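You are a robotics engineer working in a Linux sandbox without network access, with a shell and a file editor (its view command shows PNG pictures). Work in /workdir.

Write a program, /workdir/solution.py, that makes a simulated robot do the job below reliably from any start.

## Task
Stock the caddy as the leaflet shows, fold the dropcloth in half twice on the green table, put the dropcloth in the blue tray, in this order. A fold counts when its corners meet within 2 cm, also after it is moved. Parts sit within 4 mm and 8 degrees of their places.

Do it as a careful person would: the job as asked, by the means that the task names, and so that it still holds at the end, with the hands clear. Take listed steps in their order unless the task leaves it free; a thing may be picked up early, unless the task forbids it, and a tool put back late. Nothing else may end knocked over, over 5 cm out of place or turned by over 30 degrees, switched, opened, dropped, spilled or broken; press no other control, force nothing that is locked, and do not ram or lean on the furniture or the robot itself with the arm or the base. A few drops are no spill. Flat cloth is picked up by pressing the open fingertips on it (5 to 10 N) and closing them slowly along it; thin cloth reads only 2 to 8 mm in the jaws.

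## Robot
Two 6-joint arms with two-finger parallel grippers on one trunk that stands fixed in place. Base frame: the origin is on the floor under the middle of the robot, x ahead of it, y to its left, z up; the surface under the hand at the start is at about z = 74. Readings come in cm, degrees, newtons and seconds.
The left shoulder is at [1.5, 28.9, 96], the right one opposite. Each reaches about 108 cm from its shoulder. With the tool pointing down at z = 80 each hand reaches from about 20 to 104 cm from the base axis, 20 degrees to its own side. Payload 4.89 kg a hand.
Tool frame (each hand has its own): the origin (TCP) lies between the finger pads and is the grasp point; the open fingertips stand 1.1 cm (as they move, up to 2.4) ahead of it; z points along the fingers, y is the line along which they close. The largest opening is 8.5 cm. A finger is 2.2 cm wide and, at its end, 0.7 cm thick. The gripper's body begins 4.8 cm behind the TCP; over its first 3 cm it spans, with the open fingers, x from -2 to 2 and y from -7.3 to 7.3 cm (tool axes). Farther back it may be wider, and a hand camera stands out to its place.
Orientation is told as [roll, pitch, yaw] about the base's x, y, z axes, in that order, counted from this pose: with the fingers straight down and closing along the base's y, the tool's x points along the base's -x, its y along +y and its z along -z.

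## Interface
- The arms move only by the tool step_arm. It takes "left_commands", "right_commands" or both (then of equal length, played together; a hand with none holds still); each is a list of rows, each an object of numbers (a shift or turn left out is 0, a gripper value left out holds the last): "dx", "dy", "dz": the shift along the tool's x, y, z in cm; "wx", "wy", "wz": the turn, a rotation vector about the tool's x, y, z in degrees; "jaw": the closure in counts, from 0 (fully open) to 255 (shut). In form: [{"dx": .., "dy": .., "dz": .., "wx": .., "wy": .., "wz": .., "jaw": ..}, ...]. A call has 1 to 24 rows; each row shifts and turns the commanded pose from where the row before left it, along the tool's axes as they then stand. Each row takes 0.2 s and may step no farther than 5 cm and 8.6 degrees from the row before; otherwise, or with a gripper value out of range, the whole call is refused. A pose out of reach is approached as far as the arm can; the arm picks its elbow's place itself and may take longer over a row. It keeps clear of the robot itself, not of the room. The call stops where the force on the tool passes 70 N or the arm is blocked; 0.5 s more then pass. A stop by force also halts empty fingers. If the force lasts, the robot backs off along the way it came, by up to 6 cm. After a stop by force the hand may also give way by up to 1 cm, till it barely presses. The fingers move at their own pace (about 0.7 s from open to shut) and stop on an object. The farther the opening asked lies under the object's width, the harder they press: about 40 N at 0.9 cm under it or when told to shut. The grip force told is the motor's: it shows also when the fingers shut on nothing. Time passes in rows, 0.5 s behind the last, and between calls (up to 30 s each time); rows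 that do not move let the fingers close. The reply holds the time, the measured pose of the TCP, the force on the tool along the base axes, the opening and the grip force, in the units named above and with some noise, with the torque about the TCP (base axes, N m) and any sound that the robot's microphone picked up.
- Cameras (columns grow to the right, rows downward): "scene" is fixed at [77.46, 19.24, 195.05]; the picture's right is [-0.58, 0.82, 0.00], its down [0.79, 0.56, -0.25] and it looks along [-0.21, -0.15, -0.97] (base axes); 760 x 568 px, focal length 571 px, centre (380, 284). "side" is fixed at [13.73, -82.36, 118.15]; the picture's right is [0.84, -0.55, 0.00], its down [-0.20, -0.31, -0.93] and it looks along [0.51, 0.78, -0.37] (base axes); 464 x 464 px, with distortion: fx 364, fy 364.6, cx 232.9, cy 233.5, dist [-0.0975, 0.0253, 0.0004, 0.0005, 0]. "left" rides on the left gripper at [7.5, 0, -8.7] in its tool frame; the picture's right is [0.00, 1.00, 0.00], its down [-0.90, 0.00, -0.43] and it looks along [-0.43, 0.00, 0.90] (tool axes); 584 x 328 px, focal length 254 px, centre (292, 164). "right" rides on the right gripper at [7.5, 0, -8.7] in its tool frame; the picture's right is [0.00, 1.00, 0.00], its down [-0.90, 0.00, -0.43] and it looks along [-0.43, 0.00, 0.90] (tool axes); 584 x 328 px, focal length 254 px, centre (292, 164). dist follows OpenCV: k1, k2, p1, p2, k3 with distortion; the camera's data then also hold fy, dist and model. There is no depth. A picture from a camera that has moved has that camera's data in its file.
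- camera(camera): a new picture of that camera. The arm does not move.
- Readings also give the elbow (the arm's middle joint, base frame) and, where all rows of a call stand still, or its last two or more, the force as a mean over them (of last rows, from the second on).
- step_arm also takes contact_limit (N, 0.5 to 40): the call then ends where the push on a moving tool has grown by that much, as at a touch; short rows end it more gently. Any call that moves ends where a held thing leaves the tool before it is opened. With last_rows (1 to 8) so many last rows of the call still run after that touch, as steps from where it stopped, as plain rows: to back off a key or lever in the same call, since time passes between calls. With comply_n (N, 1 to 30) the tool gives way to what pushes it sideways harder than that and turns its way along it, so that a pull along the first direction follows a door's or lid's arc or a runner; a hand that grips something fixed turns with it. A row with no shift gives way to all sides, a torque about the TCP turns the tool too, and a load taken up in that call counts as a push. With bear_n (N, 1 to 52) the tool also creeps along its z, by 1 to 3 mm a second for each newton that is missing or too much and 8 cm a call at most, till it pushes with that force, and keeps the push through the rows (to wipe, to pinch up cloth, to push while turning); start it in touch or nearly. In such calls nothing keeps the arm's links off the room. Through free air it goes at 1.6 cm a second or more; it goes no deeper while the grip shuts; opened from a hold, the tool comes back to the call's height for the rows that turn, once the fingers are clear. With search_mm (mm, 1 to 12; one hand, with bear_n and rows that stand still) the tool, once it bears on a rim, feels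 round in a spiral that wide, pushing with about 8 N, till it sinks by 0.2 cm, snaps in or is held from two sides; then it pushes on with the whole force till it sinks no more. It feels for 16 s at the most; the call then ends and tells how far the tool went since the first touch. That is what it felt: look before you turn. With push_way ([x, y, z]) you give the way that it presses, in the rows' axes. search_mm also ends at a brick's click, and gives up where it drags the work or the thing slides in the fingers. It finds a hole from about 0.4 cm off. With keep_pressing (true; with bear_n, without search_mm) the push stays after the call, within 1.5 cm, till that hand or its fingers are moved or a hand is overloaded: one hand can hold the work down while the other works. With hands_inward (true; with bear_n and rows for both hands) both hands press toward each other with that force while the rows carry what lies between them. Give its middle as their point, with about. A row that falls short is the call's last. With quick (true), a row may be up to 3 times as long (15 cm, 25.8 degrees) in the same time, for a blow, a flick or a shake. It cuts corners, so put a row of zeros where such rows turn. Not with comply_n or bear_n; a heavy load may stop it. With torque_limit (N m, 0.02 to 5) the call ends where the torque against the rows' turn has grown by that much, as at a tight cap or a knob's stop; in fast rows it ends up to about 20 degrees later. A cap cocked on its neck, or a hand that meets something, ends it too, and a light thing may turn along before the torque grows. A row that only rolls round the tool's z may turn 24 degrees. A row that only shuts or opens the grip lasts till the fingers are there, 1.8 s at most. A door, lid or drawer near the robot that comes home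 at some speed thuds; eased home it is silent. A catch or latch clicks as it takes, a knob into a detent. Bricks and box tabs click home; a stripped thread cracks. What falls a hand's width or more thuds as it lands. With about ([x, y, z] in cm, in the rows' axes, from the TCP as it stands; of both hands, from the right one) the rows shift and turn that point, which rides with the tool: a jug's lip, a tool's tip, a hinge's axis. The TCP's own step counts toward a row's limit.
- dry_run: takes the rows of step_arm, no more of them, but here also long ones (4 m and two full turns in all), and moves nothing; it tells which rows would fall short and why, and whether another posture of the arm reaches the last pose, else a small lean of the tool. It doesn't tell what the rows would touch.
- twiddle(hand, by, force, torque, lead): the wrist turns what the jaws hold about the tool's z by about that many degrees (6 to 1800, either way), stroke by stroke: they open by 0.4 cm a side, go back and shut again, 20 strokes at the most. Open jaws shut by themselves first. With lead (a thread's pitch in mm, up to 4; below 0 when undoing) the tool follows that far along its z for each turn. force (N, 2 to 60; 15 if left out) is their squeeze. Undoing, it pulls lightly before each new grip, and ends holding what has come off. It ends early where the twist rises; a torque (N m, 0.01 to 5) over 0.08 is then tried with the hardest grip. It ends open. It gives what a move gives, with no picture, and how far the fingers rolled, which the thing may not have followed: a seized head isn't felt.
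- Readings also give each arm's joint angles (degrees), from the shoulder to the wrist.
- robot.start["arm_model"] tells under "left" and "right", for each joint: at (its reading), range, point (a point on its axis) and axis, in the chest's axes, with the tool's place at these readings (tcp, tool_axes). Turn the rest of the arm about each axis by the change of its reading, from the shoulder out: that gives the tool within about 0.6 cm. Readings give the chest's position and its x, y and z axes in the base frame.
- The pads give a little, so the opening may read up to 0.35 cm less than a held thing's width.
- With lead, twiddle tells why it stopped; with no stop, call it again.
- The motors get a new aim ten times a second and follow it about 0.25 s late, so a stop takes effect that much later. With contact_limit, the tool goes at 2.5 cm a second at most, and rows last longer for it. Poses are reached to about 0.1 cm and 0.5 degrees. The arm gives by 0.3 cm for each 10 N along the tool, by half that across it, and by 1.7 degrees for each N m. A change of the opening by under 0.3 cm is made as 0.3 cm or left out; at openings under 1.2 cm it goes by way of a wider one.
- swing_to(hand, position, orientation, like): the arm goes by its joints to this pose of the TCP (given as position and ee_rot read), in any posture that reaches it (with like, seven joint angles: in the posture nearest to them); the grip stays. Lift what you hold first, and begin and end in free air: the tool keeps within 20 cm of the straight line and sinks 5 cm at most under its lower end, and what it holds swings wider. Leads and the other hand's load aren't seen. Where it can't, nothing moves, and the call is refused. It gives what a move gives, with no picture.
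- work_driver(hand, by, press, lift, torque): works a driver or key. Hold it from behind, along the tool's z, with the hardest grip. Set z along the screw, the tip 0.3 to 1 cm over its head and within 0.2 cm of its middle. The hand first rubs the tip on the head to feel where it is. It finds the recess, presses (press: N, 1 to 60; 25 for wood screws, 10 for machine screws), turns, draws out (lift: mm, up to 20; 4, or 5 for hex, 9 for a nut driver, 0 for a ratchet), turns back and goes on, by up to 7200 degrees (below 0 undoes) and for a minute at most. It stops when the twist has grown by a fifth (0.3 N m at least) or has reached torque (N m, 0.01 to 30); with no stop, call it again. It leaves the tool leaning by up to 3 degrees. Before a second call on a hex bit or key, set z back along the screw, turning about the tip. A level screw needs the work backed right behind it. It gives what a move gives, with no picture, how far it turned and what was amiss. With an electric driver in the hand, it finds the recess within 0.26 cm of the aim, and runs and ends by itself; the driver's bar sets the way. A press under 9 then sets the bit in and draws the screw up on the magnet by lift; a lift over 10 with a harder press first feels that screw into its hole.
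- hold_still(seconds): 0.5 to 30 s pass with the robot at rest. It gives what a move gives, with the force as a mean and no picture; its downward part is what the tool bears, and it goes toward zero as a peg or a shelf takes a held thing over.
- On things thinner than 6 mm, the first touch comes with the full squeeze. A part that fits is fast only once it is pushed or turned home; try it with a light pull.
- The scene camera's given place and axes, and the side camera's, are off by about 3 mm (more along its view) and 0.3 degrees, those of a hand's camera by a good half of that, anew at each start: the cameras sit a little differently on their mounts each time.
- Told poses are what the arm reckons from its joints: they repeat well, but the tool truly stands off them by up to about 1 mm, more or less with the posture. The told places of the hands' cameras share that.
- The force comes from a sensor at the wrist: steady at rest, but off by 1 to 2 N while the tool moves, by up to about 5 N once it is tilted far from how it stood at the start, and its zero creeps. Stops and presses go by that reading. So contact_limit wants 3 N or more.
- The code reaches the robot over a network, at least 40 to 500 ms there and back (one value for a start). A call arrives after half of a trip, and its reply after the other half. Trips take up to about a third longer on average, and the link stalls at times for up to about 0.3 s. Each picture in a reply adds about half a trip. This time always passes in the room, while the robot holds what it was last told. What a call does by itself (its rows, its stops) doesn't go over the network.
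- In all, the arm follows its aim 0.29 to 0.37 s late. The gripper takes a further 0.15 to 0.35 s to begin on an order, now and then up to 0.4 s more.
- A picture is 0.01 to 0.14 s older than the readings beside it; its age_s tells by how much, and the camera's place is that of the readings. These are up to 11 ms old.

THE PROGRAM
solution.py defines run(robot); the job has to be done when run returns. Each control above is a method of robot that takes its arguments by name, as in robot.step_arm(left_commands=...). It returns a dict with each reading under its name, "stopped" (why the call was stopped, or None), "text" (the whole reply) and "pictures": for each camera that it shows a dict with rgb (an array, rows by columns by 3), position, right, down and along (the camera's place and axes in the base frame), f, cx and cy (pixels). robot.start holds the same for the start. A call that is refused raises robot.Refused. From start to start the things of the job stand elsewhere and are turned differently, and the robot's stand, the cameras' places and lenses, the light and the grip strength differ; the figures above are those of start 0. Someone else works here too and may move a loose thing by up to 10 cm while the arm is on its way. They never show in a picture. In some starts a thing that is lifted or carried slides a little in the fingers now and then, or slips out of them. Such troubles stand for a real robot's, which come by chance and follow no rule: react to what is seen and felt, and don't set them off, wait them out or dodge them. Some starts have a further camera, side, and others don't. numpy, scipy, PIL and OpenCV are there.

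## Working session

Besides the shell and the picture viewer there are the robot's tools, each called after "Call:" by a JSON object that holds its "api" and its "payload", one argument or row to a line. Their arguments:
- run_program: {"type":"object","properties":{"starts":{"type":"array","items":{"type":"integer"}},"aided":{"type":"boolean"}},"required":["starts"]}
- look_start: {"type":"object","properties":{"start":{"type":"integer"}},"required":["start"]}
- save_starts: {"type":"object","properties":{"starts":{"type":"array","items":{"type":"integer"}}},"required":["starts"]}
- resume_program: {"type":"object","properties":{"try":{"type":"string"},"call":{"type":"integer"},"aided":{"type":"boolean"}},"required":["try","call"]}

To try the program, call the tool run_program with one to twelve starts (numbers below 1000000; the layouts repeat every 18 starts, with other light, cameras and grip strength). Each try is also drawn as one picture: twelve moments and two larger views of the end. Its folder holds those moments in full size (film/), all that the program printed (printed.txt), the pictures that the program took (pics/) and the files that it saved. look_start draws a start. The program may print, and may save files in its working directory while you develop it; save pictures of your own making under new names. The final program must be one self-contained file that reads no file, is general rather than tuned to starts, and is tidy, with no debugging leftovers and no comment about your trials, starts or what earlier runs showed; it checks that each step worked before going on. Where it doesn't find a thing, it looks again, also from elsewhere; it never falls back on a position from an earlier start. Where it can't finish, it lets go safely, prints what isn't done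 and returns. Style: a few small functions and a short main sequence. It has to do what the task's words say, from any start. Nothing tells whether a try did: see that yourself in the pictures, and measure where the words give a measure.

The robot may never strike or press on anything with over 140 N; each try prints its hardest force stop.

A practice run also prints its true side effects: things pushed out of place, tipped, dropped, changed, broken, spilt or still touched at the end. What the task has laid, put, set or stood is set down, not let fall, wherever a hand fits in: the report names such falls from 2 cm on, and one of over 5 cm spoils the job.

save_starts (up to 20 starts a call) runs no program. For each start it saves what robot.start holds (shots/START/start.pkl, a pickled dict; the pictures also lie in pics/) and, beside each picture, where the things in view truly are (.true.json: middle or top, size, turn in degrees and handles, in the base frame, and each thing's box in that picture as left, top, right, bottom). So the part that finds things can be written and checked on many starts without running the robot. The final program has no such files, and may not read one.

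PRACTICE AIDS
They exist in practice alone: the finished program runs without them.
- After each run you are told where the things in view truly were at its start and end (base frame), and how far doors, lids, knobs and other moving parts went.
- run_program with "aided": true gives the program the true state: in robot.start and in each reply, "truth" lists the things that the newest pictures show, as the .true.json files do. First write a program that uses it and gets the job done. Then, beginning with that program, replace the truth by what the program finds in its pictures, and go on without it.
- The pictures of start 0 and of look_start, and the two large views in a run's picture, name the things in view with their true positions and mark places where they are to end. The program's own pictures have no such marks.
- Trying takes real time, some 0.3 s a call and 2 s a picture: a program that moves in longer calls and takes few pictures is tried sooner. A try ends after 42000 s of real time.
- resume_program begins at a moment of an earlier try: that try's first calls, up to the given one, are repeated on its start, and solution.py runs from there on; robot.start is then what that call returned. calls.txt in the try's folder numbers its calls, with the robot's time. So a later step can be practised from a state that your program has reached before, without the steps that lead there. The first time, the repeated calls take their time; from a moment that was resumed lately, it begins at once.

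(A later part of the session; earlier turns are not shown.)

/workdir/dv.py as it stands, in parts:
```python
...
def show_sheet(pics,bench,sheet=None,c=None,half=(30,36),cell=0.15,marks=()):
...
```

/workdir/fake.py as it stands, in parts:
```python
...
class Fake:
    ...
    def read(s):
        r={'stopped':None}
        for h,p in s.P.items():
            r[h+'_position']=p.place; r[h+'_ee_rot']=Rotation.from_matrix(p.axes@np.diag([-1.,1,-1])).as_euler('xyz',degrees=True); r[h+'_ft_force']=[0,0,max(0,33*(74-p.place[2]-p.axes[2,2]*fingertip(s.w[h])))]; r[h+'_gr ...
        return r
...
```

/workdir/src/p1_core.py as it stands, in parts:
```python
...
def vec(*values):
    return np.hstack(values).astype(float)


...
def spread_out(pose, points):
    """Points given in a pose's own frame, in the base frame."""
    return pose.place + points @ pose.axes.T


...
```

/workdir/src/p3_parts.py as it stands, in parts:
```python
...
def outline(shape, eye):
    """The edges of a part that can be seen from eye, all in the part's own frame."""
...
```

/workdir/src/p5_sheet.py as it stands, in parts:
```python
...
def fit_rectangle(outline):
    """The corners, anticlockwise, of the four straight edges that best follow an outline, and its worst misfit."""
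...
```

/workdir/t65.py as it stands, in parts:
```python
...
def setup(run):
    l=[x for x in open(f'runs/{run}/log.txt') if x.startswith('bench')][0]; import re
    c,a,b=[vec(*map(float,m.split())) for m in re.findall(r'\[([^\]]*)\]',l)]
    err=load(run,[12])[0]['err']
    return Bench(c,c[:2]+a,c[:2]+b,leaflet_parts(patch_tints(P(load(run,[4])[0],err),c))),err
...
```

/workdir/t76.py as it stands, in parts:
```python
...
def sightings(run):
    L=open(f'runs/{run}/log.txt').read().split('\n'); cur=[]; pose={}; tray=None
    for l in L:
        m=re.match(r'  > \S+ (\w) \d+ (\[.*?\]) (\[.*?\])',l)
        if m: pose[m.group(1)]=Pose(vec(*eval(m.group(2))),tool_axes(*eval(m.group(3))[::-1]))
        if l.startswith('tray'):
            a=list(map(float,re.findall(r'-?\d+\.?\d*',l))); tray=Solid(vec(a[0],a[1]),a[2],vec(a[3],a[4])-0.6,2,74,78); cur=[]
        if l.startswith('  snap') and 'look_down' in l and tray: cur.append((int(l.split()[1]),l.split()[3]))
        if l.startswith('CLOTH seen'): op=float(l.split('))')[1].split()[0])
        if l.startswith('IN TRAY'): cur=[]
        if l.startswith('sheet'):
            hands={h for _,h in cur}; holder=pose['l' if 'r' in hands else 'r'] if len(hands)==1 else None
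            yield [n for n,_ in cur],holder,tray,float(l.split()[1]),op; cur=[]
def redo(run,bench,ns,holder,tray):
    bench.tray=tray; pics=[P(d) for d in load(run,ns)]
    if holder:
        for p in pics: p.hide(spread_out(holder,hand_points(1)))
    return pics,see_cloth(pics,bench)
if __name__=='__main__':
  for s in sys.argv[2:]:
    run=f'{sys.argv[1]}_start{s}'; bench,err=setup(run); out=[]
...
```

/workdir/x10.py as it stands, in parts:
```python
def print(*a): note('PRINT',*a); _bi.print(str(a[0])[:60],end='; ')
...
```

```bash
cd /workdir && cat t65.py | head -30 && cat > t81.py <<'E'
exec(open('t76.py').read().split("if __name__=='__main__':\n  for s")[0].replace("        if l.startswith('CLOTH seen')","        op=0\n        if l.startswith('CLOTH seen')"))
def view(run,want,half=(30,34),cell=0.2):
    bench,err=setup(run); ims=[]
    for ns,holder,tray,area,op in sightings(run):
        if want and ns[-1] not in want: continue
        pics,sh=redo(run,bench,ns,holder,tray)
        im=show_sheet(pics,bench,None,half=half,cell=cell); im=(255*(im/255)**0.8).astype(np.uint8)
        g0=bench.corner+(30,62)-np.array(half); px=lambda xy:tuple(int(v) for v in ((xy[:2]-g0)/cell)[::-1])
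        if sh:
            for q in sh.outline[::4]: cv2.circle(im,px(q),0,(0,0,255))
            for t in sh.tips: cv2.circle(im,px(t.xy),3,(255,0,0) if t.flaw<1 else (0,160,255),1); cv2.putText(im,'%.1f'%min(t.flaw,9),px(t.xy-2*t.inward),0,0.35,(0,255,255))
        if holder: cv2.circle(im,px(spread_out(holder,vec(0,0,2.4))),6,(0,255,0),2)
        cv2.putText(im,'%s %d A%d'%(run[-3:],ns[-1],area),(4,14),0,0.45,(255,255,255)); ims.append(im)
    return ims
if __name__=='__main__':
    ims=[]; n=int(sys.argv[1])
    for a in sys.argv[2:]:
        run,_,ns=a.partition(':'); ims+=view(run.replace('_','_start'),[int(x) for x in ns.split(',') if x])
    while len(ims)%n: ims.append(ims[0]*0)
    cv2.imwrite('v/a.png',np.vstack([np.hstack(ims[i:i+n]) for i in range(0,len(ims),n)]))
E
python3 t81.py 5 037_164:50,53,56,58,61,63,66,69,72,74,77,80,90,92,95,98,100,103,106,108
```

```text
exec(open('dv.py').read())
def load(run,ns): return [pickle.load(open(glob.glob(f'runs/{run}/snap{n:03d}*.pkl')[0],'rb')) for n in ns]
def setup(run):
    l=[x for x in open(f'runs/{run}/log.txt') if x.startswith('bench')][0]; import re
    c,a,b=[vec(*map(float,m.split())) for m in re.findall(r'\[([^\]]*)\]',l)]
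    err=load(run,[12])[0]['err']
    return Bench(c,c[:2]+a,c[:2]+b,leaflet_parts(patch_tints(P(load(run,[4])[0],err),c))),err
if __name__=='__main__':
    run='016_start69'; bench,err=setup(run); pics=[P(d,err) for d in load(run,range(18,23))]; part=bench.parts[2]
    low, high = bench.corner + (2.6, -1), vec(bench.shelf[0] + 2, bench.caddy[1] + 45)
    for k,(s,xy,yaw) in enumerate(best_matches(pics,(low+high)/2,(high-low)/2,0.2,BOTTLE.top+(0,0,TABLE),(0,),200)):
        if norm(xy-(46.2,-30.7))<1.5 or k in(0,69): print(k,s,xy)
    spots=spread_out(Pose(vec(46.2,-30.7,TABLE),np.eye(3)),BOTTLE.spots[:,0])
    for p in pics:
        if p.shows(spots).any(): c=np.median(p.colours(spots),0); print(c,tint(c),part.tint,norm((tint(c)-part.tint)/BOTTLE.tolerance))
```

View /workdir/v/a.png

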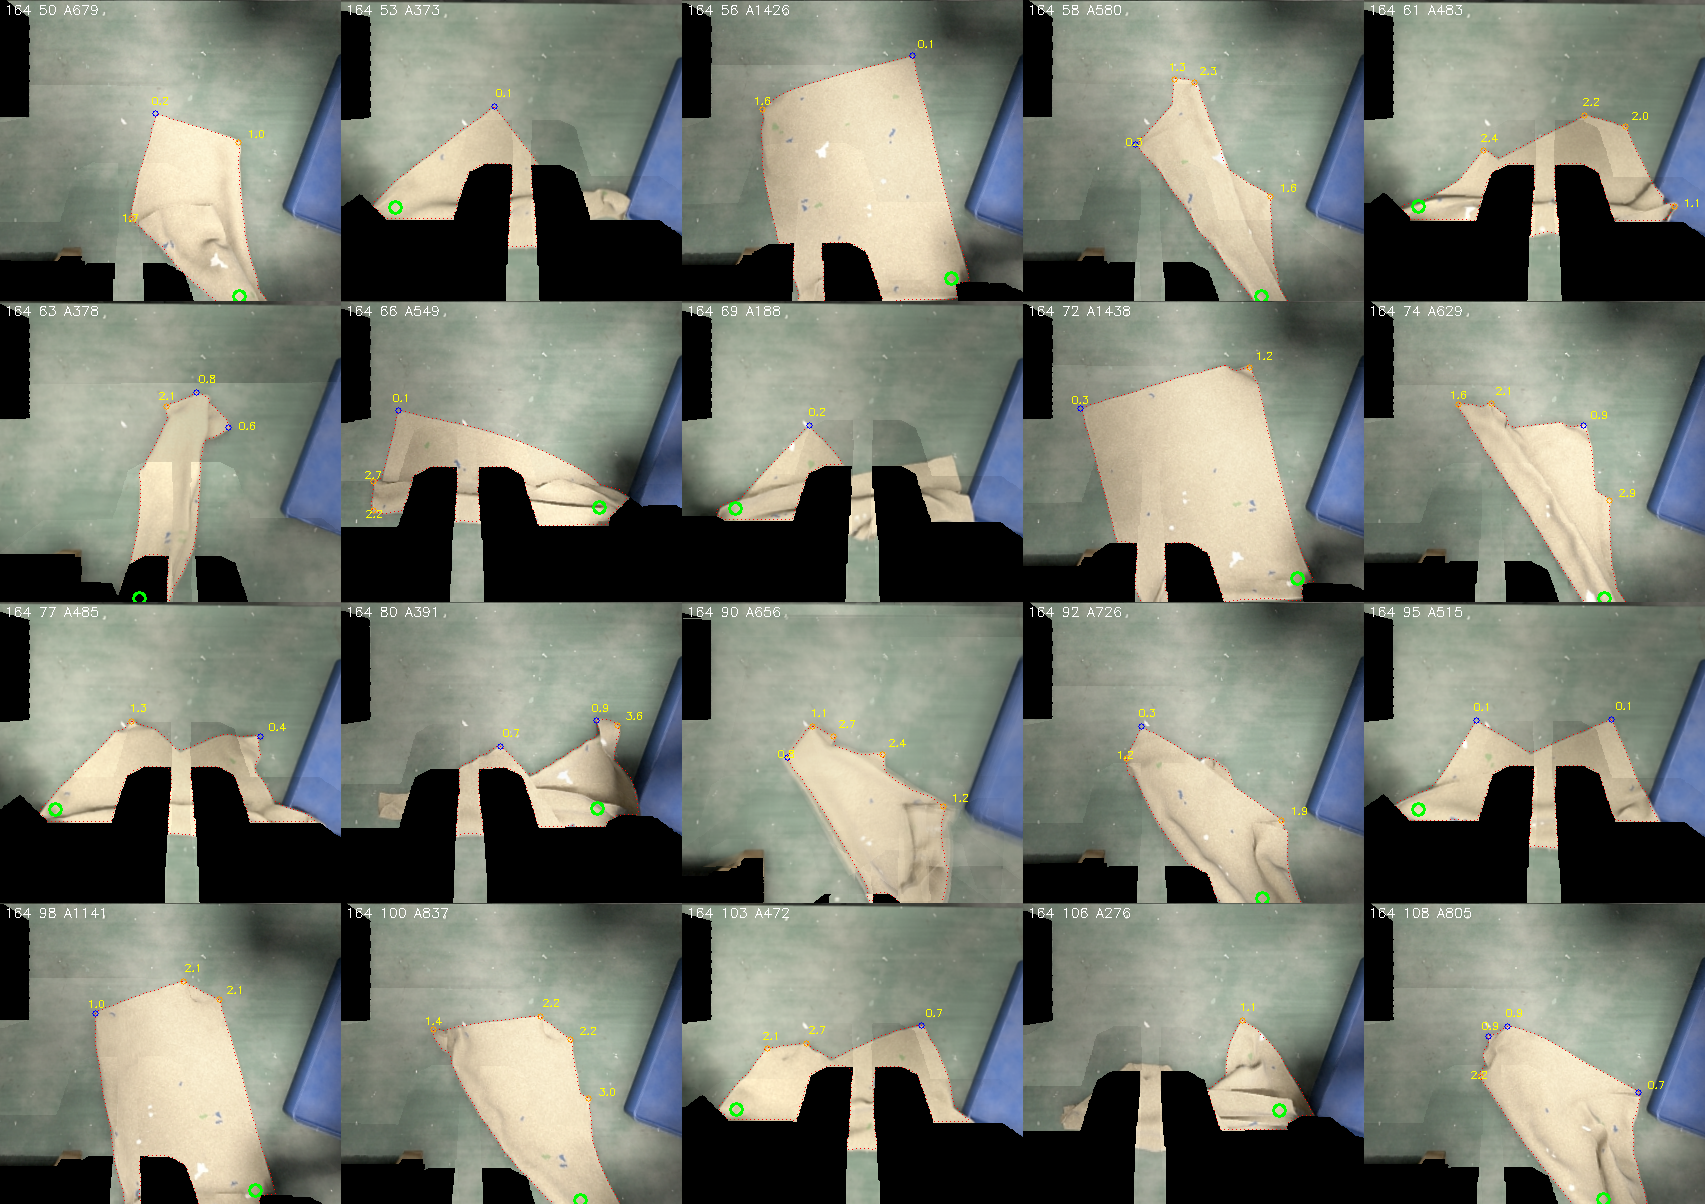

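```bash
cd /workdir && cat > t82.py <<'E'
import sys,re
run=sys.argv[1]; L=open(f'runs/{run}/log.txt').read().split('\n')
for n in sys.argv[2:]:
    i=[k for k,l in enumerate(L) if l.startswith(f'  snap {n} ')][0]; u=0
    print('--',n)
    for l in L[i+1:]:
        if l.startswith('  unreach'): u+=1; lu=l; continue
        if u: print('   unreachable x',u,re.sub(r' +',' ',lu)[:260]); u=0
        if not l.startswith('  >'): print(re.sub(r' +',' ',l)[:200])
        if l.startswith('PLAN'): break
E
python3 t82.py 037_start164 56 72 122; python3 t82.py 037_start168 63;  python3 t82.py 037_start163 65; python3 t82.py 037_start162 74;  python3 t82.py 037_start172 60 68; grep -n "force on the tool\|N " runs/037_start164/log.txt | cut -c1-250 | grep stopped | head
```

```text
-- 56
sheet 1426.13 False (([31.74 31.11] 0.10)) True
edge? [83.72 9.63] 2.01 30.51 -7.47 14.81 0.03
edge? [31.74 31.11] 0.10 45.24 44.51 17.81 1.00
   unreachable x 1  unreachable ((r ([36.36 18.14 95.03] [35.18 28.88 89.03] [35.18 28.88 79.03] [35.18 28.88 77.53] [35.18 28.88 76.03])))
edge? [42.44 1.13] 1.64 50.92 33.81 13.46 0.38
PLAN trailing_plans ([76.25 39.21]) 0 0.00 ([ 19. 6.97 134.47]) ([80. 32.96 93.47]) (0.00)
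-- 72
sheet 1438.66 False (([42. -3.44] 0.26) ([33.99 30.51] 1.19)) True
edge? [83.79 9.44] 1.61 31.29 -7.61 15.22 0.06
edge? [33.99 30.51] 1.19 43.20 42.19 17.74 1.00
edge? [42. -3.44] 0.26 55.12 34.18 18.24 0.56
PLAN trailing_plans ([76.18 39.79]) 0 0.00 ([ 19. 6.97 134.47]) ([80. 32.96 93.47]) (0.00)
-- 122
sheet 1142.80 False () True
edge? [37.99 34.85] 2.02 24.02 23.97 10.40 0.90
PLAN trailing_plans ([61.96 36.38]) 0 0.00 ([ 19. 6.97 134.47]) ([80. 32.96 93.47]) (0.00)
-- 63
sheet 1354.13 False (([56.15 33.91] 0.12) ([ 54.71 -17.18] 0.12)) True
edge? [56.15 33.91] 0.12 26.51 25.86 17.90 0.98
edge? [ 54.71 -17.18] 0.12 52.84 27.30 18.12 0.85
PLAN trailing_plans ([82.01 28.07]) 0 0.00 ([ 32.61 -1.68 134.47]) ([93.75 23.08 93.57]) (0.00)
-- 65
sheet 1257.30 False (([48.37 35.8 ] 0.14) ([51.98 9.79] 0.28)) True
edge? [48.37 35.8 ] 0.14 44.76 44.66 17.84 1.00
   unreachable x 1  unreachable ((r ([51.36 21.1 95.03] [51.69 33.41 89.03] [51.69 33.41 79.03] [51.69 33.41 77.53] [51.69 33.41 76.03])))
edge? [51.98 9.79] 0.28 50.21 41.05 17.71 0.46
PLAN trailing_plans ([93.03 38.7 ]) 0 0.00 ([ 32.63 9.06 134.47]) ([93.9 33.07 93.52]) (0.00)
-- 74
sheet 1293.04 False (([43.53 -2.29] 0.36) ([39.38 25.34] 1.10)) True
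edge? [88.01 3.41] 3.86 31.13 -6.70 17.56 0.16
edge? [39.38 25.34] 1.10 42.78 41.93 17.70 1.00
edge? [43.53 -2.29] 0.36 52.25 37.77 18.05 0.49
PLAN trailing_plans ([81.31 33.81]) 0 0.00 ([ 22.61 0.84 134.47]) ([84.01 27.96 93.47]) (0.00)
-- 60
sheet 1114.57 False (([58.45 23.85] 0.09)) True
edge? [58.45 23.85] 0.09 48.88 23.55 17.86 0.84
PLAN trailing_plans ([ 82. -18.99]) 0 0.00 ([ 32.63 7.95 134.47]) ([93.2 -2.35 93.66]) (0.00)
-- 68
sheet 1205.25 False (([82.24 26.1 ] 0.64) ([56.31 24.47] 0.40)) True
edge? [82.24 26.1 ] 0.64 45.09 -0.24 6.12 0.49
edge? [56.31 24.47] 0.40 50.48 25.69 18.29 0.83
PLAN trailing_plans ([ 82. -18.99]) 0 0.00 ([ 32.63 7.95 134.47]) ([93.2 -2.35 93.66]) (0.00)
47:  > insert r 13 [36.33, -33.0, 80.91] [0.1, -0.2, -0.1] F [0.2, 0.0, 0.5] w 2.48 40.9 t 100.4 542 stopped in row 13 (right hand): the force on the tool changed by as much as was asked; the commanded pose now 
69:  > insert r 11 [35.38, -26.53, 80.79] [0.4, 0.3, -36.7] F [0.1, 0.2, -1.1] w 1.24 23.6 t 136.8 678 stopped in row 6 (right hand): the force on the tool changed by as much as was asked; the commanded pose now l
90:  > insert r 11 [37.85, -23.04, 82.43] [0.2, -0.1, 0.1] F [0.4, 0.5, -0.1] w 3.47 39.8 t 171.9 792 stopped in row 11 (right hand): the force on the tool changed by as much as was asked; the commanded pose now 
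111:  > insert r 23 [40.77, -13.18, 83.59] [-0.1, 0.3, 0.1] F [0.4, 0.0, 0.8] w 3.41 32.4 t 206.8 921 stopped in row 22 (right hand): the force on the tool changed by as much as was asked; the commanded pose now 
132:  > insert r 23 [35.06, -13.16, 83.62] [0.0, 0.2, 0.1] F [0.5, 0.2, 0.3] w 3.41 32.3 t 240.1 1033 stopped in row 23 (right hand): the force on the tool changed by as much as was asked; the commanded pose now 
153:  > insert r 13 [29.2, -13.38, 80.66] [0.0, 0.2, 0.1] F [-0.1, 0.1, 0.3] w 4.43 36.7 t 273.4 1135 stopped in row 13 (right hand): the force on the tool changed by as much as was asked; the commanded pose now 
174:  > insert r 13 [29.44, -19.83, 80.76] [0.3, 0.6, 40.5] F [0.2, 0.0, 0.5] w 4.5 40.6 t 308.3 1249 stopped in row 13 (right hand): the force on the tool changed by as much as was asked; the commanded pose now 
195:  > insert r 13 [29.26, -26.12, 80.77] [0.1, 0.0, -39.6] F [0.0, 0.1, 0.0] w 4.43 40.4 t 342.5 1367 stopped in row 13 (right hand): the force on the tool changed by as much as was asked; the commanded pose now 
218:  > insert r 13 [29.78, -32.79, 80.64] [0.2, 15.3, -35.0] F [-0.3, 1.0, -0.3] w 4.43 40.8 t 377.8 1483 stopped in row 13 (right hand): the force on the tool changed by as much as was asked; the commanded pose now 
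264:  > pull_taut l 24 [35.99, 46.32, 118.29] [0.0, -0.1, 0.1] F [0.4, -3.1, -0.6] w 0.4 42.2 t 461.4 2386 stopped in row 17 (right hand): the force on the tool changed by as much as was asked; the commanded pose now 
```

```bash
cd /workdir && python3 t81.py 5 037_162:50,53,55,58,60,63,66,68,71,74,76,79,89,97,100,103,106,109,113,121
```

```text
(no output)
```

View /workdir/v/a.png

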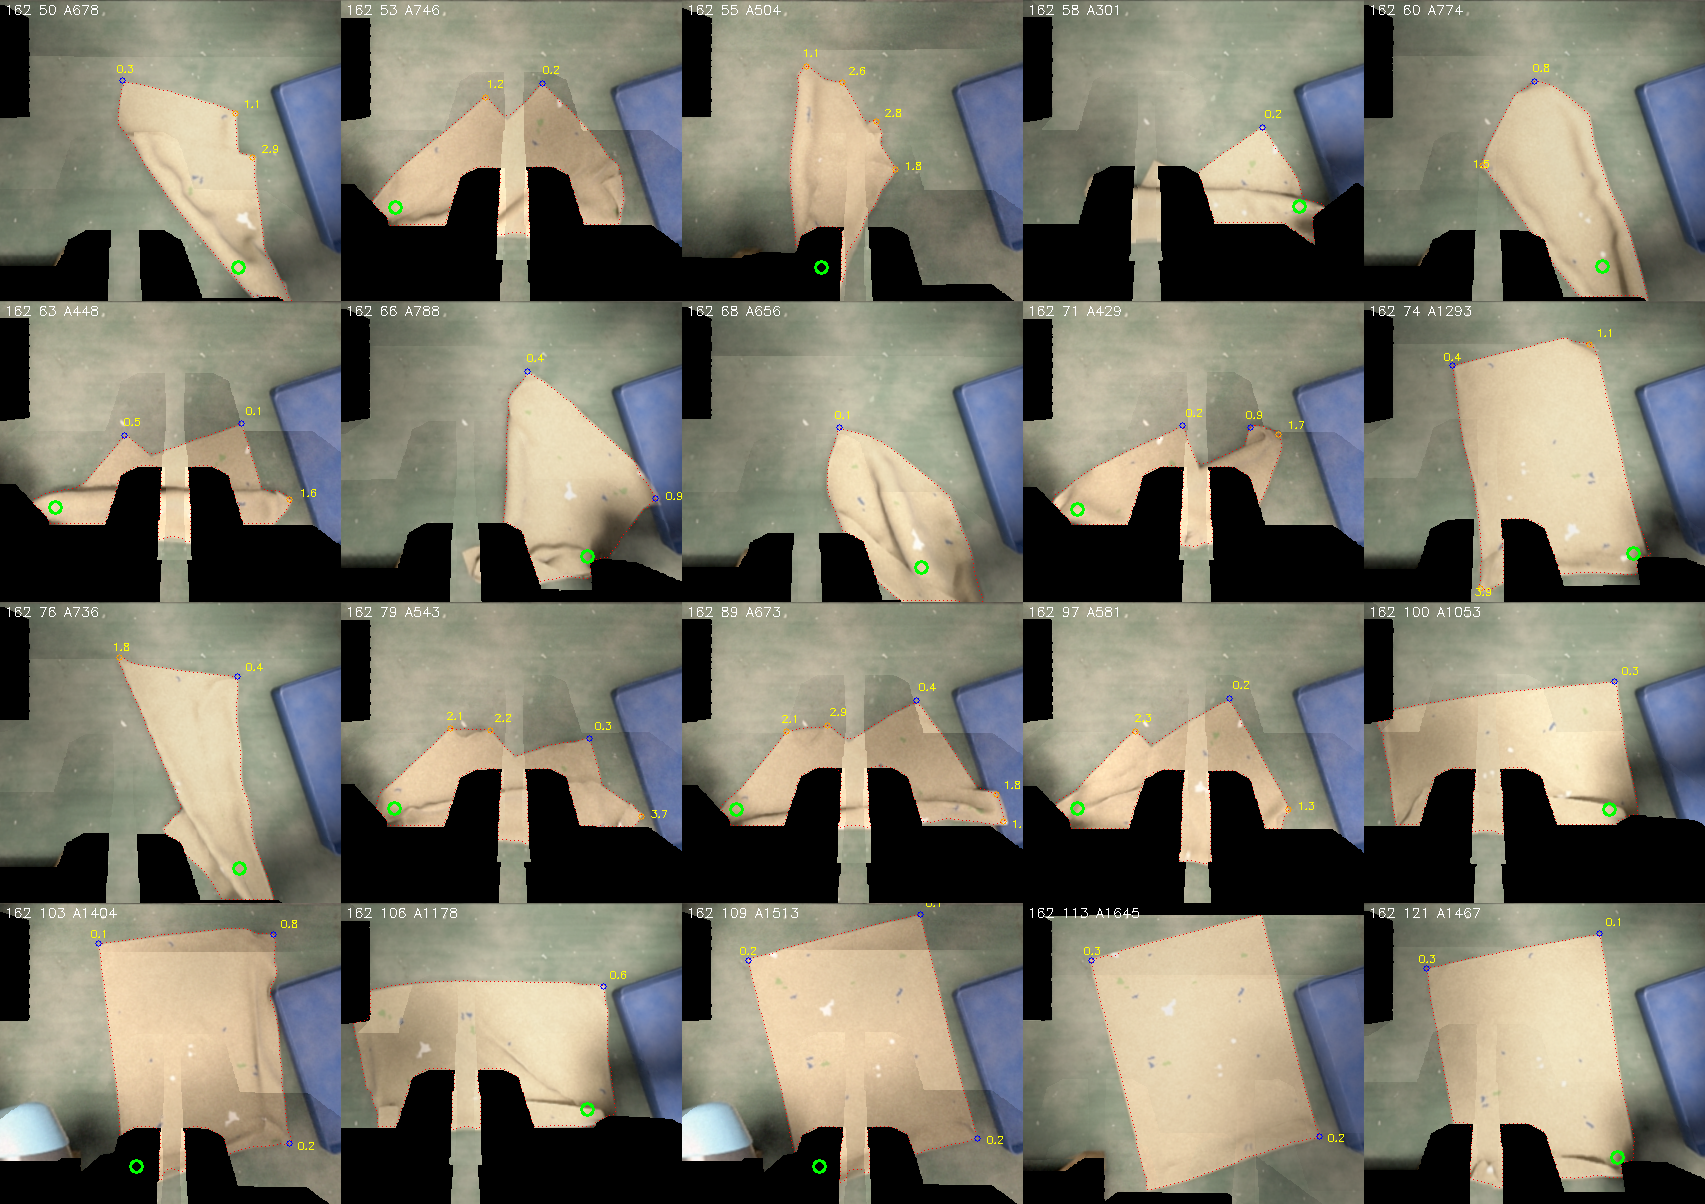

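```bash
cd /workdir && cat t79.py; for r in 036 027 037; do for d in runs/${r}_start*; do grep -A1 "^FOLD" $d/log.txt | grep -v "^--" | grep "^FOLD\|^STATE" | paste - - | sed "s/^/${d#runs/} /" | tr -s ' \t' ' ' | cut -c1-130; done; done | awk '{print}' | grep -v "027.*FOLD 2.*False"; grep -h "^STATE" runs/036_start150/log.txt
```

```text
__name__='x'; exec(open('t76.py').read())
ims=[]
def states(run):
    L=open(f'runs/{run}/log.txt').read().split('\n'); k=-1
    for l in L:
        if l.startswith('sheet'): k+=1
        m=re.match(r'STATE ([12]) True ERR. (\S+)',l)
        if m: yield k,int(m.group(1)),float(m.group(2))
for s in sys.argv[2:]:
    run=f'{sys.argv[1]}_start{s}'; bench,err=setup(run); S=list(sightings(run))
    for k,f,e in list(states(run))[:2]:
        ns,holder,tray,area,op=S[k]; pics,sh=redo(run,bench,ns,holder,tray)
        grid=level_grid(sh.middle,(16,21),TABLE+0.3,0.1); best=max(pics,key=lambda p:p.shows(grid[:160]).sum())
        c=best.colours(grid); g=np.log(c[...,2]+4); g=g-cv2.GaussianBlur(g,(0,0),15)
        im=cv2.cvtColor(np.clip(128+g*700,0,255).astype(np.uint8),cv2.COLOR_GRAY2BGR); cv2.putText(im,f'{s} F{f} {e}',(4,14),0,0.5,(0,255,255)); ims.append(im)
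while len(ims)%4: ims.append(ims[0]*0)
cv2.imwrite('v/a.png',np.vstack([np.hstack(ims[i:i+4]) for i in range(0,len(ims),4)]))
036_start150 FOLD 1 [25.39 25.47] [35.66 34.97] 0.49 apart 0.40 FOLD 2 [17.74 18.27] [25.89 26.07] 0.36 apart 0.86
036_start151 FOLD 1 [25.6 25.73] [37.23 35.45] 1.48 apart 1.92 FOLD 1 [25.6 25.67] [36.04 35.51] 0.44 apart 0.94
036_start151 FOLD 2 [17.81 18.34] [25.72 25.88] 0.34 apart 0.92 
036_start153 FOLD 1 [26.55 25.43] [38.18 35.75] 2.53 apart 3.06 FOLD 1 [25.64 25.31] [36.34 35.34] 0.52 apart 0.95
036_start153 FOLD 2 [17.45 17.94] [25.93 25.82] 0.33 apart 0.60 
036_start154 FOLD 1 [25.74 25.31] [37.69 35.67] 1.87 apart 2.26 FOLD 1 [25.65 25.64] [36.56 35.67] 0.53 apart 1.32
036_start154 FOLD 2 [17.79 18.91] [26.57 25.47] 0.91 apart 1.82 
036_start156 FOLD 1 [25.65 25.69] [35.98 35.48] 0.35 apart 0.97 FOLD 2 [17.97 18.27] [26.22 26. ] 0.27 apart 1.24
036_start157 FOLD 1 [25.48 25.64] [35.56 35.89] 0.47 apart 0.62 FOLD 2 [18.12 18.35] [26.75 25.09] 0.97 apart 1.79
036_start157 FOLD 1 [25.56 25.72] [35.8 35.8] 0.58 apart 0.84 FOLD 1 [21.9 19.7] [14.81 20.76] 2.53 apart 0.00
036_start157 FOLD 1 [25.44 25.65] [35.47 35.89] 0.48 apart 0.59 FOLD 2 [18.01 18.13] [26.32 25.37] 0.42 apart 1.24
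036_start158 FOLD 1 [25.15 25.69] [35.81 35.8 ] 0.35 apart 0.54 FOLD 2 [18.06 16.93] [27.8 25.74] 1.49 apart 2.44
036_start158 FOLD 1 [24.93 26.16] [37.08 34.39] 1.70 apart 1.82 
036_start159 FOLD 1 [27.29 25.43] [37.89 35.74] 2.20 apart 3.27 
036_start160 FOLD 1 [25.58 25.93] [35.31 35.89] 0.40 apart 1.00 FOLD 1 [12.86 28.63] [18.61 13.72] 3.16 apart 3.38
036_start161 FOLD 1 [27.14 25.32] [38.68 35.56] 2.96 apart 3.74 FOLD 1 [25.66 25.58] [35.76 34.95] 0.70 apart 0.78
036_start161 FOLD 1 [23.93 18.59] [15.5 12.72] 2.89 apart 0.00 
027_start126 FOLD 1 [25.16 25.47] [35.62 35.55] 0.43 apart 0.45 FOLD 2 [17.32 18.7 ] [25.42 26.11] 0.60 apart 2.09
027_start130 FOLD 1 [25.69 24.4 ] [33.68 34.78] 2.01 apart 0.88 
027_start131 FOLD 1 [25.48 25.56] [36.69 35.27] 1.41 apart 1.34 
027_start132 FOLD 1 [25.49 25.38] [35.86 35.58] 0.52 apart 0.60 FOLD 2 [30.33 14.75] [30.38 28.8 ] 3.11 apart 25.84
027_start132 FOLD 1 [25.16 25.48] [36.18 35.25] 0.51 apart 0.82 FOLD 2 [33.91 15.28] [36.97 26.66] 5.00 apart 34.51
027_start133 FOLD 1 [25.73 25.8 ] [35.59 35.4 ] 0.64 apart 1.11 FOLD 2 [17.97 17.98] [25.39 25.82] 0.31 apart 0.66
027_start133 FOLD 1 [25.63 25.58] [35.83 35.44] 0.48 apart 0.83 FOLD 2 [32.11 12.06] [31.35 28.71] 4.01 apart 29.53
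027_start134 FOLD 1 [25.04 25.94] [36.62 35.06] 1.34 apart 1.78 FOLD 1 [25.74 25.72] [35.84 35.57] 0.53 apart 1.04
027_start134 FOLD 2 [26.38 16.79] [32.88 25.81] 6.26 apart 19.00 
027_start137 FOLD 1 [25.4 25.4] [35.95 36.02] 0.39 apart 0.54 FOLD 2 [27.44 14.96] [29.97 25.96] 4.43 apart 20.10
027_start138 FOLD 1 [25.53 25.71] [36.07 35.34] 0.64 apart 1.09 FOLD 2 [28.6 17.26] [36. 24.89] 5.74 apart 24.34
027_start142 FOLD 1 [24.92 25.85] [37.61 35.72] 1.85 apart 2.43 FOLD 1 [25.34 25.52] [35.79 35.48] 0.48 apart 0.61
027_start142 FOLD 2 [29.64 16.02] [27.76 29.98] 3.45 apart 24.09 
027_start143 FOLD 1 [25.35 25.41] [35.82 35.75] 0.40 apart 0.45 FOLD 2 [29.07 14.32] [30.93 36.34] 7.30 apart 23.50
037_start162 FOLD 1 [25.55 25.46] [36.38 35.32] 0.60 apart 1.02 STATE 1 True 
037_start162 FOLD 2 [17.77 21.14] [26.89 25.27] 1.83 apart 3.91 STATE 2 False 
037_start163 FOLD 1 [25.53 25.67] [36.1 35.4] 0.42 apart 0.92 STATE 1 True 
037_start163 FOLD 2 [18.03 18.35] [26.04 25.74] 0.38 apart 1.26 STATE 2 True 
037_start166 FOLD 1 [25.67 25.85] [35.67 35.94] 0.33 apart 1.04 STATE 1 True 
037_start166 FOLD 2 [17.95 18.28] [25.93 25.94] 0.36 apart 1.07 STATE 2 True 
037_start167 FOLD 1 [25.35 25.51] [35.6 35.67] 0.42 apart 0.37 STATE 1 True 
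037_start167 FOLD 2 [17.48 18.03] [25.76 25.63] 0.27 apart 0.52 STATE 2 True 
037_start168 FOLD 1 [26.03 25.21] [35.68 35.39] 0.96 apart 0.80 STATE 1 True 
037_start168 FOLD 2 [17.96 18.32] [25.62 25.59] 0.47 apart 1.01 STATE 2 True 
037_start169 FOLD 1 [25.53 25.9 ] [35.68 35.26] 0.45 apart 0.95 STATE 1 True 
037_start169 FOLD 2 [18.12 18.16] [25.9 25.95] 0.25 apart 1.10 STATE 2 True 
037_start170 FOLD 1 [25.55 25.71] [36.02 35.73] 0.40 apart 0.92 STATE 1 True 
037_start170 FOLD 2 [17.24 18.48] [26.12 25.58] 0.67 apart 1.10 STATE 2 True 
037_start171 FOLD 1 [24.91 25.17] [35.84 35.79] 0.26 apart 0.34 STATE 1 True 
037_start171 FOLD 2 [17.5 17.59] [25.85 25.64] 0.25 apart 0.45 STATE 2 True 
037_start172 FOLD 1 [25.54 25.43] [35.83 35.79] 0.32 apart 0.58 STATE 1 True 
037_start172 FOLD 2 [17.74 17.83] [25.9 26. ] 0.24 apart 0.57 STATE 2 True 
STATE 0 False 
STATE 0 False 
STATE 0 True 
STATE 1 True ERR1 0.67
STATE 2 True ERR2 1.36
```

```bash
cd /workdir && cat > t83.py <<'E'
__name__='x'; exec(open('t81.py').read())
import os
def folds(run):
    L=open(f'runs/{run}/log.txt').read().split('\n'); k=-1
    for i,l in enumerate(L):
        if l.startswith('sheet'): k+=1
        m=re.match(r'FOLD ([12])',l)
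        if m:
            st=[x for x in L[i:i+4] if x.startswith('STATE')][0]; e=re.search(r'ERR. (\S+)',st)
            yield k,int(m.group(1)),float(e.group(1)) if e else -1,'True' in st
R=[]
for d in sorted(glob.glob('runs/03[67]_start*')+glob.glob('runs/027_start*')):
    run=d[5:]; F=list(folds(run))
    if not F: continue
    bench,err=setup(run); S=list(sightings(run))
    for k,f,e,ok in F:
        ns,holder,tray,area,op=S[k]
        if area>1050 or area<400: continue
        pics,sh=redo(run,bench,ns,holder,tray); c,mis=fit_rectangle(sh.outline)
        if mis<2: R.append((run,ns,f,e,ok,sh,mis,tray))
pickle.dump([(r[0],r[1],r[2],r[3],r[4],r[5].outline,r[6],tuple(r[7])) for r in R],open('folds.pkl','wb'))
for r in sorted(R,key=lambda r:(r[2],r[6])): print(r[0],r[1][0],'F',r[2],'err',r[3],r[4],'misfit %.2f'%r[6],'area %d'%r[5].area,'flaws',[round(float(t.flaw),2) for t in sorted(r[5].tips,key=lambda t:t.xy[0])])
E
time python3 t83.py
```

```text
037_start171 74 F 1 err -1 True misfit 0.30 area 900 flaws [0.15, 0.12, 0.19, 0.17]
037_start169 78 F 1 err -1 True misfit 0.31 area 911 flaws [0.22, 0.21, 0.23, 0.11]
037_start172 94 F 1 err -1 True misfit 0.32 area 913 flaws [0.13, 0.27, 0.12, 0.14]
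036_start156 78 F 1 err 0.58 True misfit 0.34 area 917 flaws [0.14, 0.17, 0.22, 0.18]
037_start166 92 F 1 err -1 True misfit 0.35 area 921 flaws [0.2, 0.14, 0.09, 0.18]
036_start158 107 F 1 err 0.41 True misfit 0.35 area 910 flaws [0.15, 0.09, 0.17, 0.2]
037_start163 81 F 1 err -1 True misfit 0.38 area 914 flaws [0.13, 0.15, 0.1, 0.13]
027_start126 85 F 1 err 0.94 True misfit 0.38 area 900 flaws [0.2, 0.27, 0.13, 0.27]
036_start160 80 F 1 err 0.75 True misfit 0.40 area 917 flaws [0.24, 0.29, 0.1, 0.25]
037_start170 105 F 1 err -1 True misfit 0.40 area 921 flaws [0.41, 0.08, 0.16, 0.18]
027_start143 69 F 1 err 0.84 True misfit 0.40 area 909 flaws [0.35, 0.13, 0.29, 0.34]
037_start167 81 F 1 err -1 True misfit 0.41 area 906 flaws [0.0, 0.18, 0.1, 0.22]
027_start137 83 F 1 err 0.73 True misfit 0.43 area 915 flaws [0.09, 0.12, 0.1, 0.12]
036_start151 112 F 1 err 0.96 True misfit 0.44 area 914 flaws [0.28, 0.27, 0.27, 0.11]
036_start157 142 F 1 err 0.24 True misfit 0.47 area 912 flaws [0.34, 0.2, 0.19, 0.22]
027_start142 101 F 1 err 0.88 True misfit 0.48 area 904 flaws [0.23, 0.22, 0.13, 0.43]
027_start132 69 F 1 err 0.71 True misfit 0.49 area 910 flaws [0.22, 0.14, 0.28, 0.15]
027_start133 136 F 1 err 1.47 True misfit 0.50 area 908 flaws [0.2, 0.09, 0.14, 0.16]
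036_start157 71 F 1 err 0.46 True misfit 0.52 area 913 flaws [0.23, 0.12, 0.31, 0.2]
036_start153 133 F 1 err 0.81 True misfit 0.52 area 910 flaws [0.21, 0.2, 0.08, 0.14]
027_start132 95 F 1 err 0.46 True misfit 0.52 area 904 flaws [0.2, 0.13, 0.19, 0.13]
036_start154 109 F 1 err 0.88 True misfit 0.53 area 925 flaws [0.18, 0.16, 0.1, 0.43]
027_start134 103 F 1 err 1.06 True misfit 0.54 area 917 flaws [0.18, 0.3, 0.11, 0.09]
036_start150 91 F 1 err 0.67 True misfit 0.56 area 897 flaws [0.18, 0.26, 0.35, 0.16]
027_start133 94 F 1 err 1.72 True misfit 0.56 area 914 flaws [0.3, 0.24, 0.17, 0.33]
036_start157 110 F 1 err 1.01 True misfit 0.58 area 919 flaws [0.21, 0.21, 0.19, 0.45]
037_start162 129 F 1 err -1 True misfit 0.60 area 914 flaws [0.03, 0.2, 0.08, 0.23]
027_start138 70 F 1 err 0.86 True misfit 0.64 area 911 flaws [0.4, 0.08, 0.4, 0.09]
036_start161 89 F 1 err 2.44 True misfit 0.70 area 902 flaws [0.5, 0.23, 0.2, 0.31]
037_start168 79 F 1 err -1 True misfit 1.06 area 909 flaws [0.11, 0.2, 0.73, 0.12]
027_start134 75 F 1 err 3.54 False misfit 1.32 area 909 flaws [0.13, 0.63, 1.42, 0.13, 0.09]
027_start131 81 F 1 err 2.79 False misfit 1.41 area 916 flaws [0.59, 0.09, 0.55, 0.27]
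036_start151 81 F 1 err 2.87 False misfit 1.47 area 929 flaws [0.18, 0.7, 0.34, 0.43]
036_start158 141 F 1 err 3.93 False misfit 1.72 area 908 flaws [0.87, 0.67, 1.53, 0.19, 0.37]
027_start142 73 F 1 err 3.73 False misfit 1.82 area 927 flaws [1.38, 0.12, 1.14, 0.63, 0.12]
036_start154 67 F 1 err 3.4 False misfit 1.89 area 928 flaws [1.08, 0.13, 1.24, 0.34, 0.14]
037_start167 87 F 2 err -1 True misfit 0.23 area 455 flaws [0.13, 0.16, 0.1, 0.21]
037_start172 100 F 2 err -1 True misfit 0.25 area 461 flaws [0.14, 0.15, 0.31, 0.23]
037_start169 84 F 2 err -1 True misfit 0.25 area 469 flaws [0.11, 0.19, 0.07, 0.2]
036_start156 84 F 2 err 1.12 True misfit 0.26 area 472 flaws [0.19, 0.18, 0.09, 0.21]
037_start171 80 F 2 err -1 True misfit 0.26 area 451 flaws [0.18, 0.11, 0.08, 0.18]
036_start153 139 F 2 err 1.8 True misfit 0.33 area 456 flaws [0.45, 0.26, 0.15, 0.37]
027_start133 101 F 2 err 1.14 True misfit 0.33 area 459 flaws [0.25, 0.25, 0.1, 0.31]
036_start151 118 F 2 err 1.28 True misfit 0.34 area 465 flaws [0.11, 0.19, 0.33, 0.27]
036_start150 97 F 2 err 1.36 True misfit 0.34 area 466 flaws [0.32, 0.15, 0.2, 0.19]
037_start166 98 F 2 err -1 True misfit 0.35 area 469 flaws [0.27, 0.14, 0.19, 0.27]
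037_start163 87 F 2 err -1 True misfit 0.37 area 470 flaws [0.19, 0.11, 0.35, 0.17]
036_start157 148 F 2 err 1.58 True misfit 0.42 area 465 flaws [0.11, 0.28, 0.15, 0.33]
037_start168 85 F 2 err -1 True misfit 0.47 area 463 flaws [0.08, 0.31, 0.45, 0.1]
027_start126 92 F 2 err 1.42 False misfit 0.65 area 462 flaws [0.1, 0.24, 0.13, 0.74]
037_start170 111 F 2 err -1 True misfit 0.69 area 459 flaws [0.22, 0.37, 0.74, 0.18]
036_start154 115 F 2 err 4.01 True misfit 0.90 area 476 flaws [0.42, 0.13, 0.63, 0.16]
036_start157 77 F 2 err 1.32 True misfit 1.02 area 468 flaws [0.4, 0.17, 0.45, 0.14]
036_start158 113 F 2 err 2.86 False misfit 1.49 area 463 flaws [0.21, 0.97, 0.22, 0.5]
037_start162 135 F 2 err -1 False misfit 1.83 area 499 flaws [0.97, 0.41, 1.59, 0.71, 0.99]
real	0m8.119s
user	0m7.595s
sys	0m0.925s
```

```bash
cd /workdir && grep -n "^  >" runs/037_start164/log.txt | grep "stopped" | grep -v "changed by as much" | cut -c1-260; grep -n "79\|stop" runs/037_start164/printed.txt | head -5 | cut -c1-200;  grep -h "^  >" runs/037_start16[2-9]/log.txt runs/037_start17[0-2]/log.txt | python3 -c "
import sys,re
for l in sys.stdin:
    f=eval(re.search(r'F (\[.*?\])',l).group(1))
    if max(map(abs,f))>14 and not any(k in l for k in ('play',)): print(l[:150].rstrip())
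" | head -30
```

```text
863:  > play l 13 [43.8, 26.29, 76.6] [0.0, -0.1, -105.6] F [0.2, 0.3, 1.2] w 0.0 33.4 t 1417.6 14119 stopped in row 13 (left hand): the force on the tool passed its limit at 79 N (the readings are from after the
```

```bash
cd /workdir && grep -n -B14 -A6 "PRINT sample pot: stopped" runs/037_start165/log.txt | cut -c1-210; for s in 168 170; do grep -B8 "PRINT sample pot: stopped" runs/037_start$s/log.txt | grep "grasp\|pick_up" | cut -c1-160; done
```

```text
176-  > let_go r 1 [34.38, -29.92, 80.67] [0.0, 0.7, 37.6] F [-0.1, -0.5, 0.6] w 5.29 0.1 t 227.2 996 
177-  > let_go r 6 [34.4, -29.82, 92.5] [0.0, 0.7, 37.6] F [-0.3, -0.9, -0.1] w 5.29 0.0 t 229.3 1003 
178-  snap 37 advance r
179-seated? sample pot [ 0.01 -0.17 -0.08] 0.76
180-  > locate_part r 6 [50.65, -50.56, 91.67] [0.4, 0.1, 0.0] F [-0.3, -0.7, 0.6] w 5.87 0.0 t 231.4 1010 
181-  snap 38 locate_part r
182-found sample pot False ((1.65 [ 51.11 -50.64] 0.78))
183-grasp sample pot 1.88 [ 51.11 -50.64  79.84] [ 0.  0. -1.] -0.00 [0.  0.  0.4]
184-  > pick_up r 1 [51.17, -50.48, 89.93] [0.2, 0.0, 0.1] F [-0.5, -0.3, 0.2] w 5.87 0.1 t 232.7 1014 
185-  > pick_up r 24 [51.2, -50.5, 79.81] [0.2, -0.1, 0.1] F [-0.3, -0.7, 1.0] w 5.87 0.1 t 238.2 1028 
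186-  snap 39 pick_up r
187-before closing [-0.07 -0.01 -0.  ] 0.87
188-  > pick_up r 1 [51.2, -50.5, 79.83] [0.2, -0.1, 0.1] F [-0.4, -0.9, 0.9] w 4.43 17.8 t 239.8 1032 
189-  > pick_up r 8 [51.19, -50.52, 91.93] [0.2, -0.1, 0.1] F [-0.1, -0.9, 0.1] w 3.82 0.0 t 241.6 1038 stopped in row 7 (right hand): the held thing left the tool; the commanded pose is now the measured one
190:PRINT sample pot: stopped in row 7 (right hand): the held thing left the tool; the commanded pose is now the measured one
191-  > survey_views r 1 [51.16, -50.52, 92.48] [0.3, 0.1, 0.1] F [0.0, -0.3, -0.2] w 3.82 0.0 t 242.6 1040 
192-  > survey_views r 6 [45.29, -29.11, 101.32] [-0.1, 17.9, -0.1] F [-1.2, 0.4, -0.9] w 1.51 0.1 t 244.6 1045 
193-  snap 40 survey_views r
194-  > survey_views r 5 [47.8, -8.04, 103.54] [-0.1, 15.2, 0.1] F [-0.9, -0.5, -1.1] w 1.51 0.1 t 246.5 1051 
195-  snap 41 survey_views r
196-  > survey_views r 4 [62.82, -11.13, 103.94] [0.1, 10.3, 0.1] F [-0.8, 0.4, -0.8] w 1.51 0.0 t 248.1 1057 
grasp sample pot 2.79 [78.4  -3.07 79.84] [ 0.  0. -1.] -0.00 [0.  0.  0.4]
  > pick_up r 1 [78.32, -2.96, 89.86] [0.0, 0.3, 0.0] F [-0.3, -0.4, -0.2] w 5.85 0.1 t 234.2 1031 
  > pick_up r 24 [78.35, -2.97, 79.77] [0.0, 0.2, 0.0] F [0.2, -0.8, 0.0] w 5.85 0.1 t 239.9 1047 
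  snap 35 pick_up r
  > pick_up r 1 [78.35, -2.98, 79.78] [0.0, 0.2, 0.0] F [-0.3, -0.4, -0.2] w 4.49 23.7 t 242.7 1056 
  > pick_up r 8 [78.36, -2.98, 91.26] [-0.2, 0.1, 0.0] F [0.1, -0.6, -0.3] w 3.47 0.0 t 244.9 1064 stopped in row 7 (right hand): the held thing left the tool; 
grasp sample pot 3.89 [ 73.94 -46.83  79.84] [ 0.  0. -1.] -0.00 [0.  0.  0.4]
  > pick_up r 1 [73.96, -46.88, 89.98] [-0.2, 0.2, 0.0] F [0.1, 0.1, 0.9] w 5.89 0.1 t 307.6 1281 
  > pick_up r 24 [73.91, -46.92, 79.9] [-0.2, 0.2, 0.0] F [0.3, -0.1, 0.8] w 5.89 0.1 t 313.5 1296 
  snap 46 pick_up r
  > pick_up r 1 [73.92, -46.92, 79.91] [-0.2, 0.2, 0.0] F [-0.1, -0.2, 0.7] w 4.48 27.7 t 316.5 1305 
  > pick_up r 8 [73.92, -46.89, 93.83] [-0.2, -0.1, 0.0] F [0.3, 0.8, 0.8] w 3.36 0.0 t 318.8 1312 stopped in row 8 (right hand): the held thing left the tool; 
grasp sample pot 2.94 [ 62.77 -20.71  79.84] [ 0.  0. -1.] -0.00 [0.  0.  0.4]
  > pick_up r 1 [62.75, -20.65, 89.88] [-0.3, 0.0, 0.2] F [0.2, 0.2, 1.1] w 5.92 0.0 t 430.9 1678 
  > pick_up r 24 [62.72, -20.65, 79.78] [-0.3, 0.0, 0.2] F [-0.2, -0.5, 1.3] w 5.92 0.1 t 436.7 1694 
  snap 59 pick_up r
  > pick_up r 1 [62.72, -20.65, 79.78] [-0.2, 0.0, 0.2] F [-0.2, -0.2, 1.2] w 4.48 28.6 t 439.4 1704 
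  > pick_up r 8 [62.7, -20.65, 93.83] [-0.2, 0.0, 0.2] F [-0.2, -0.4, 0.7] w 3.71 0.1 t 442.2 1715 stopped in row 8 (right hand): the held thing left the tool; 
```

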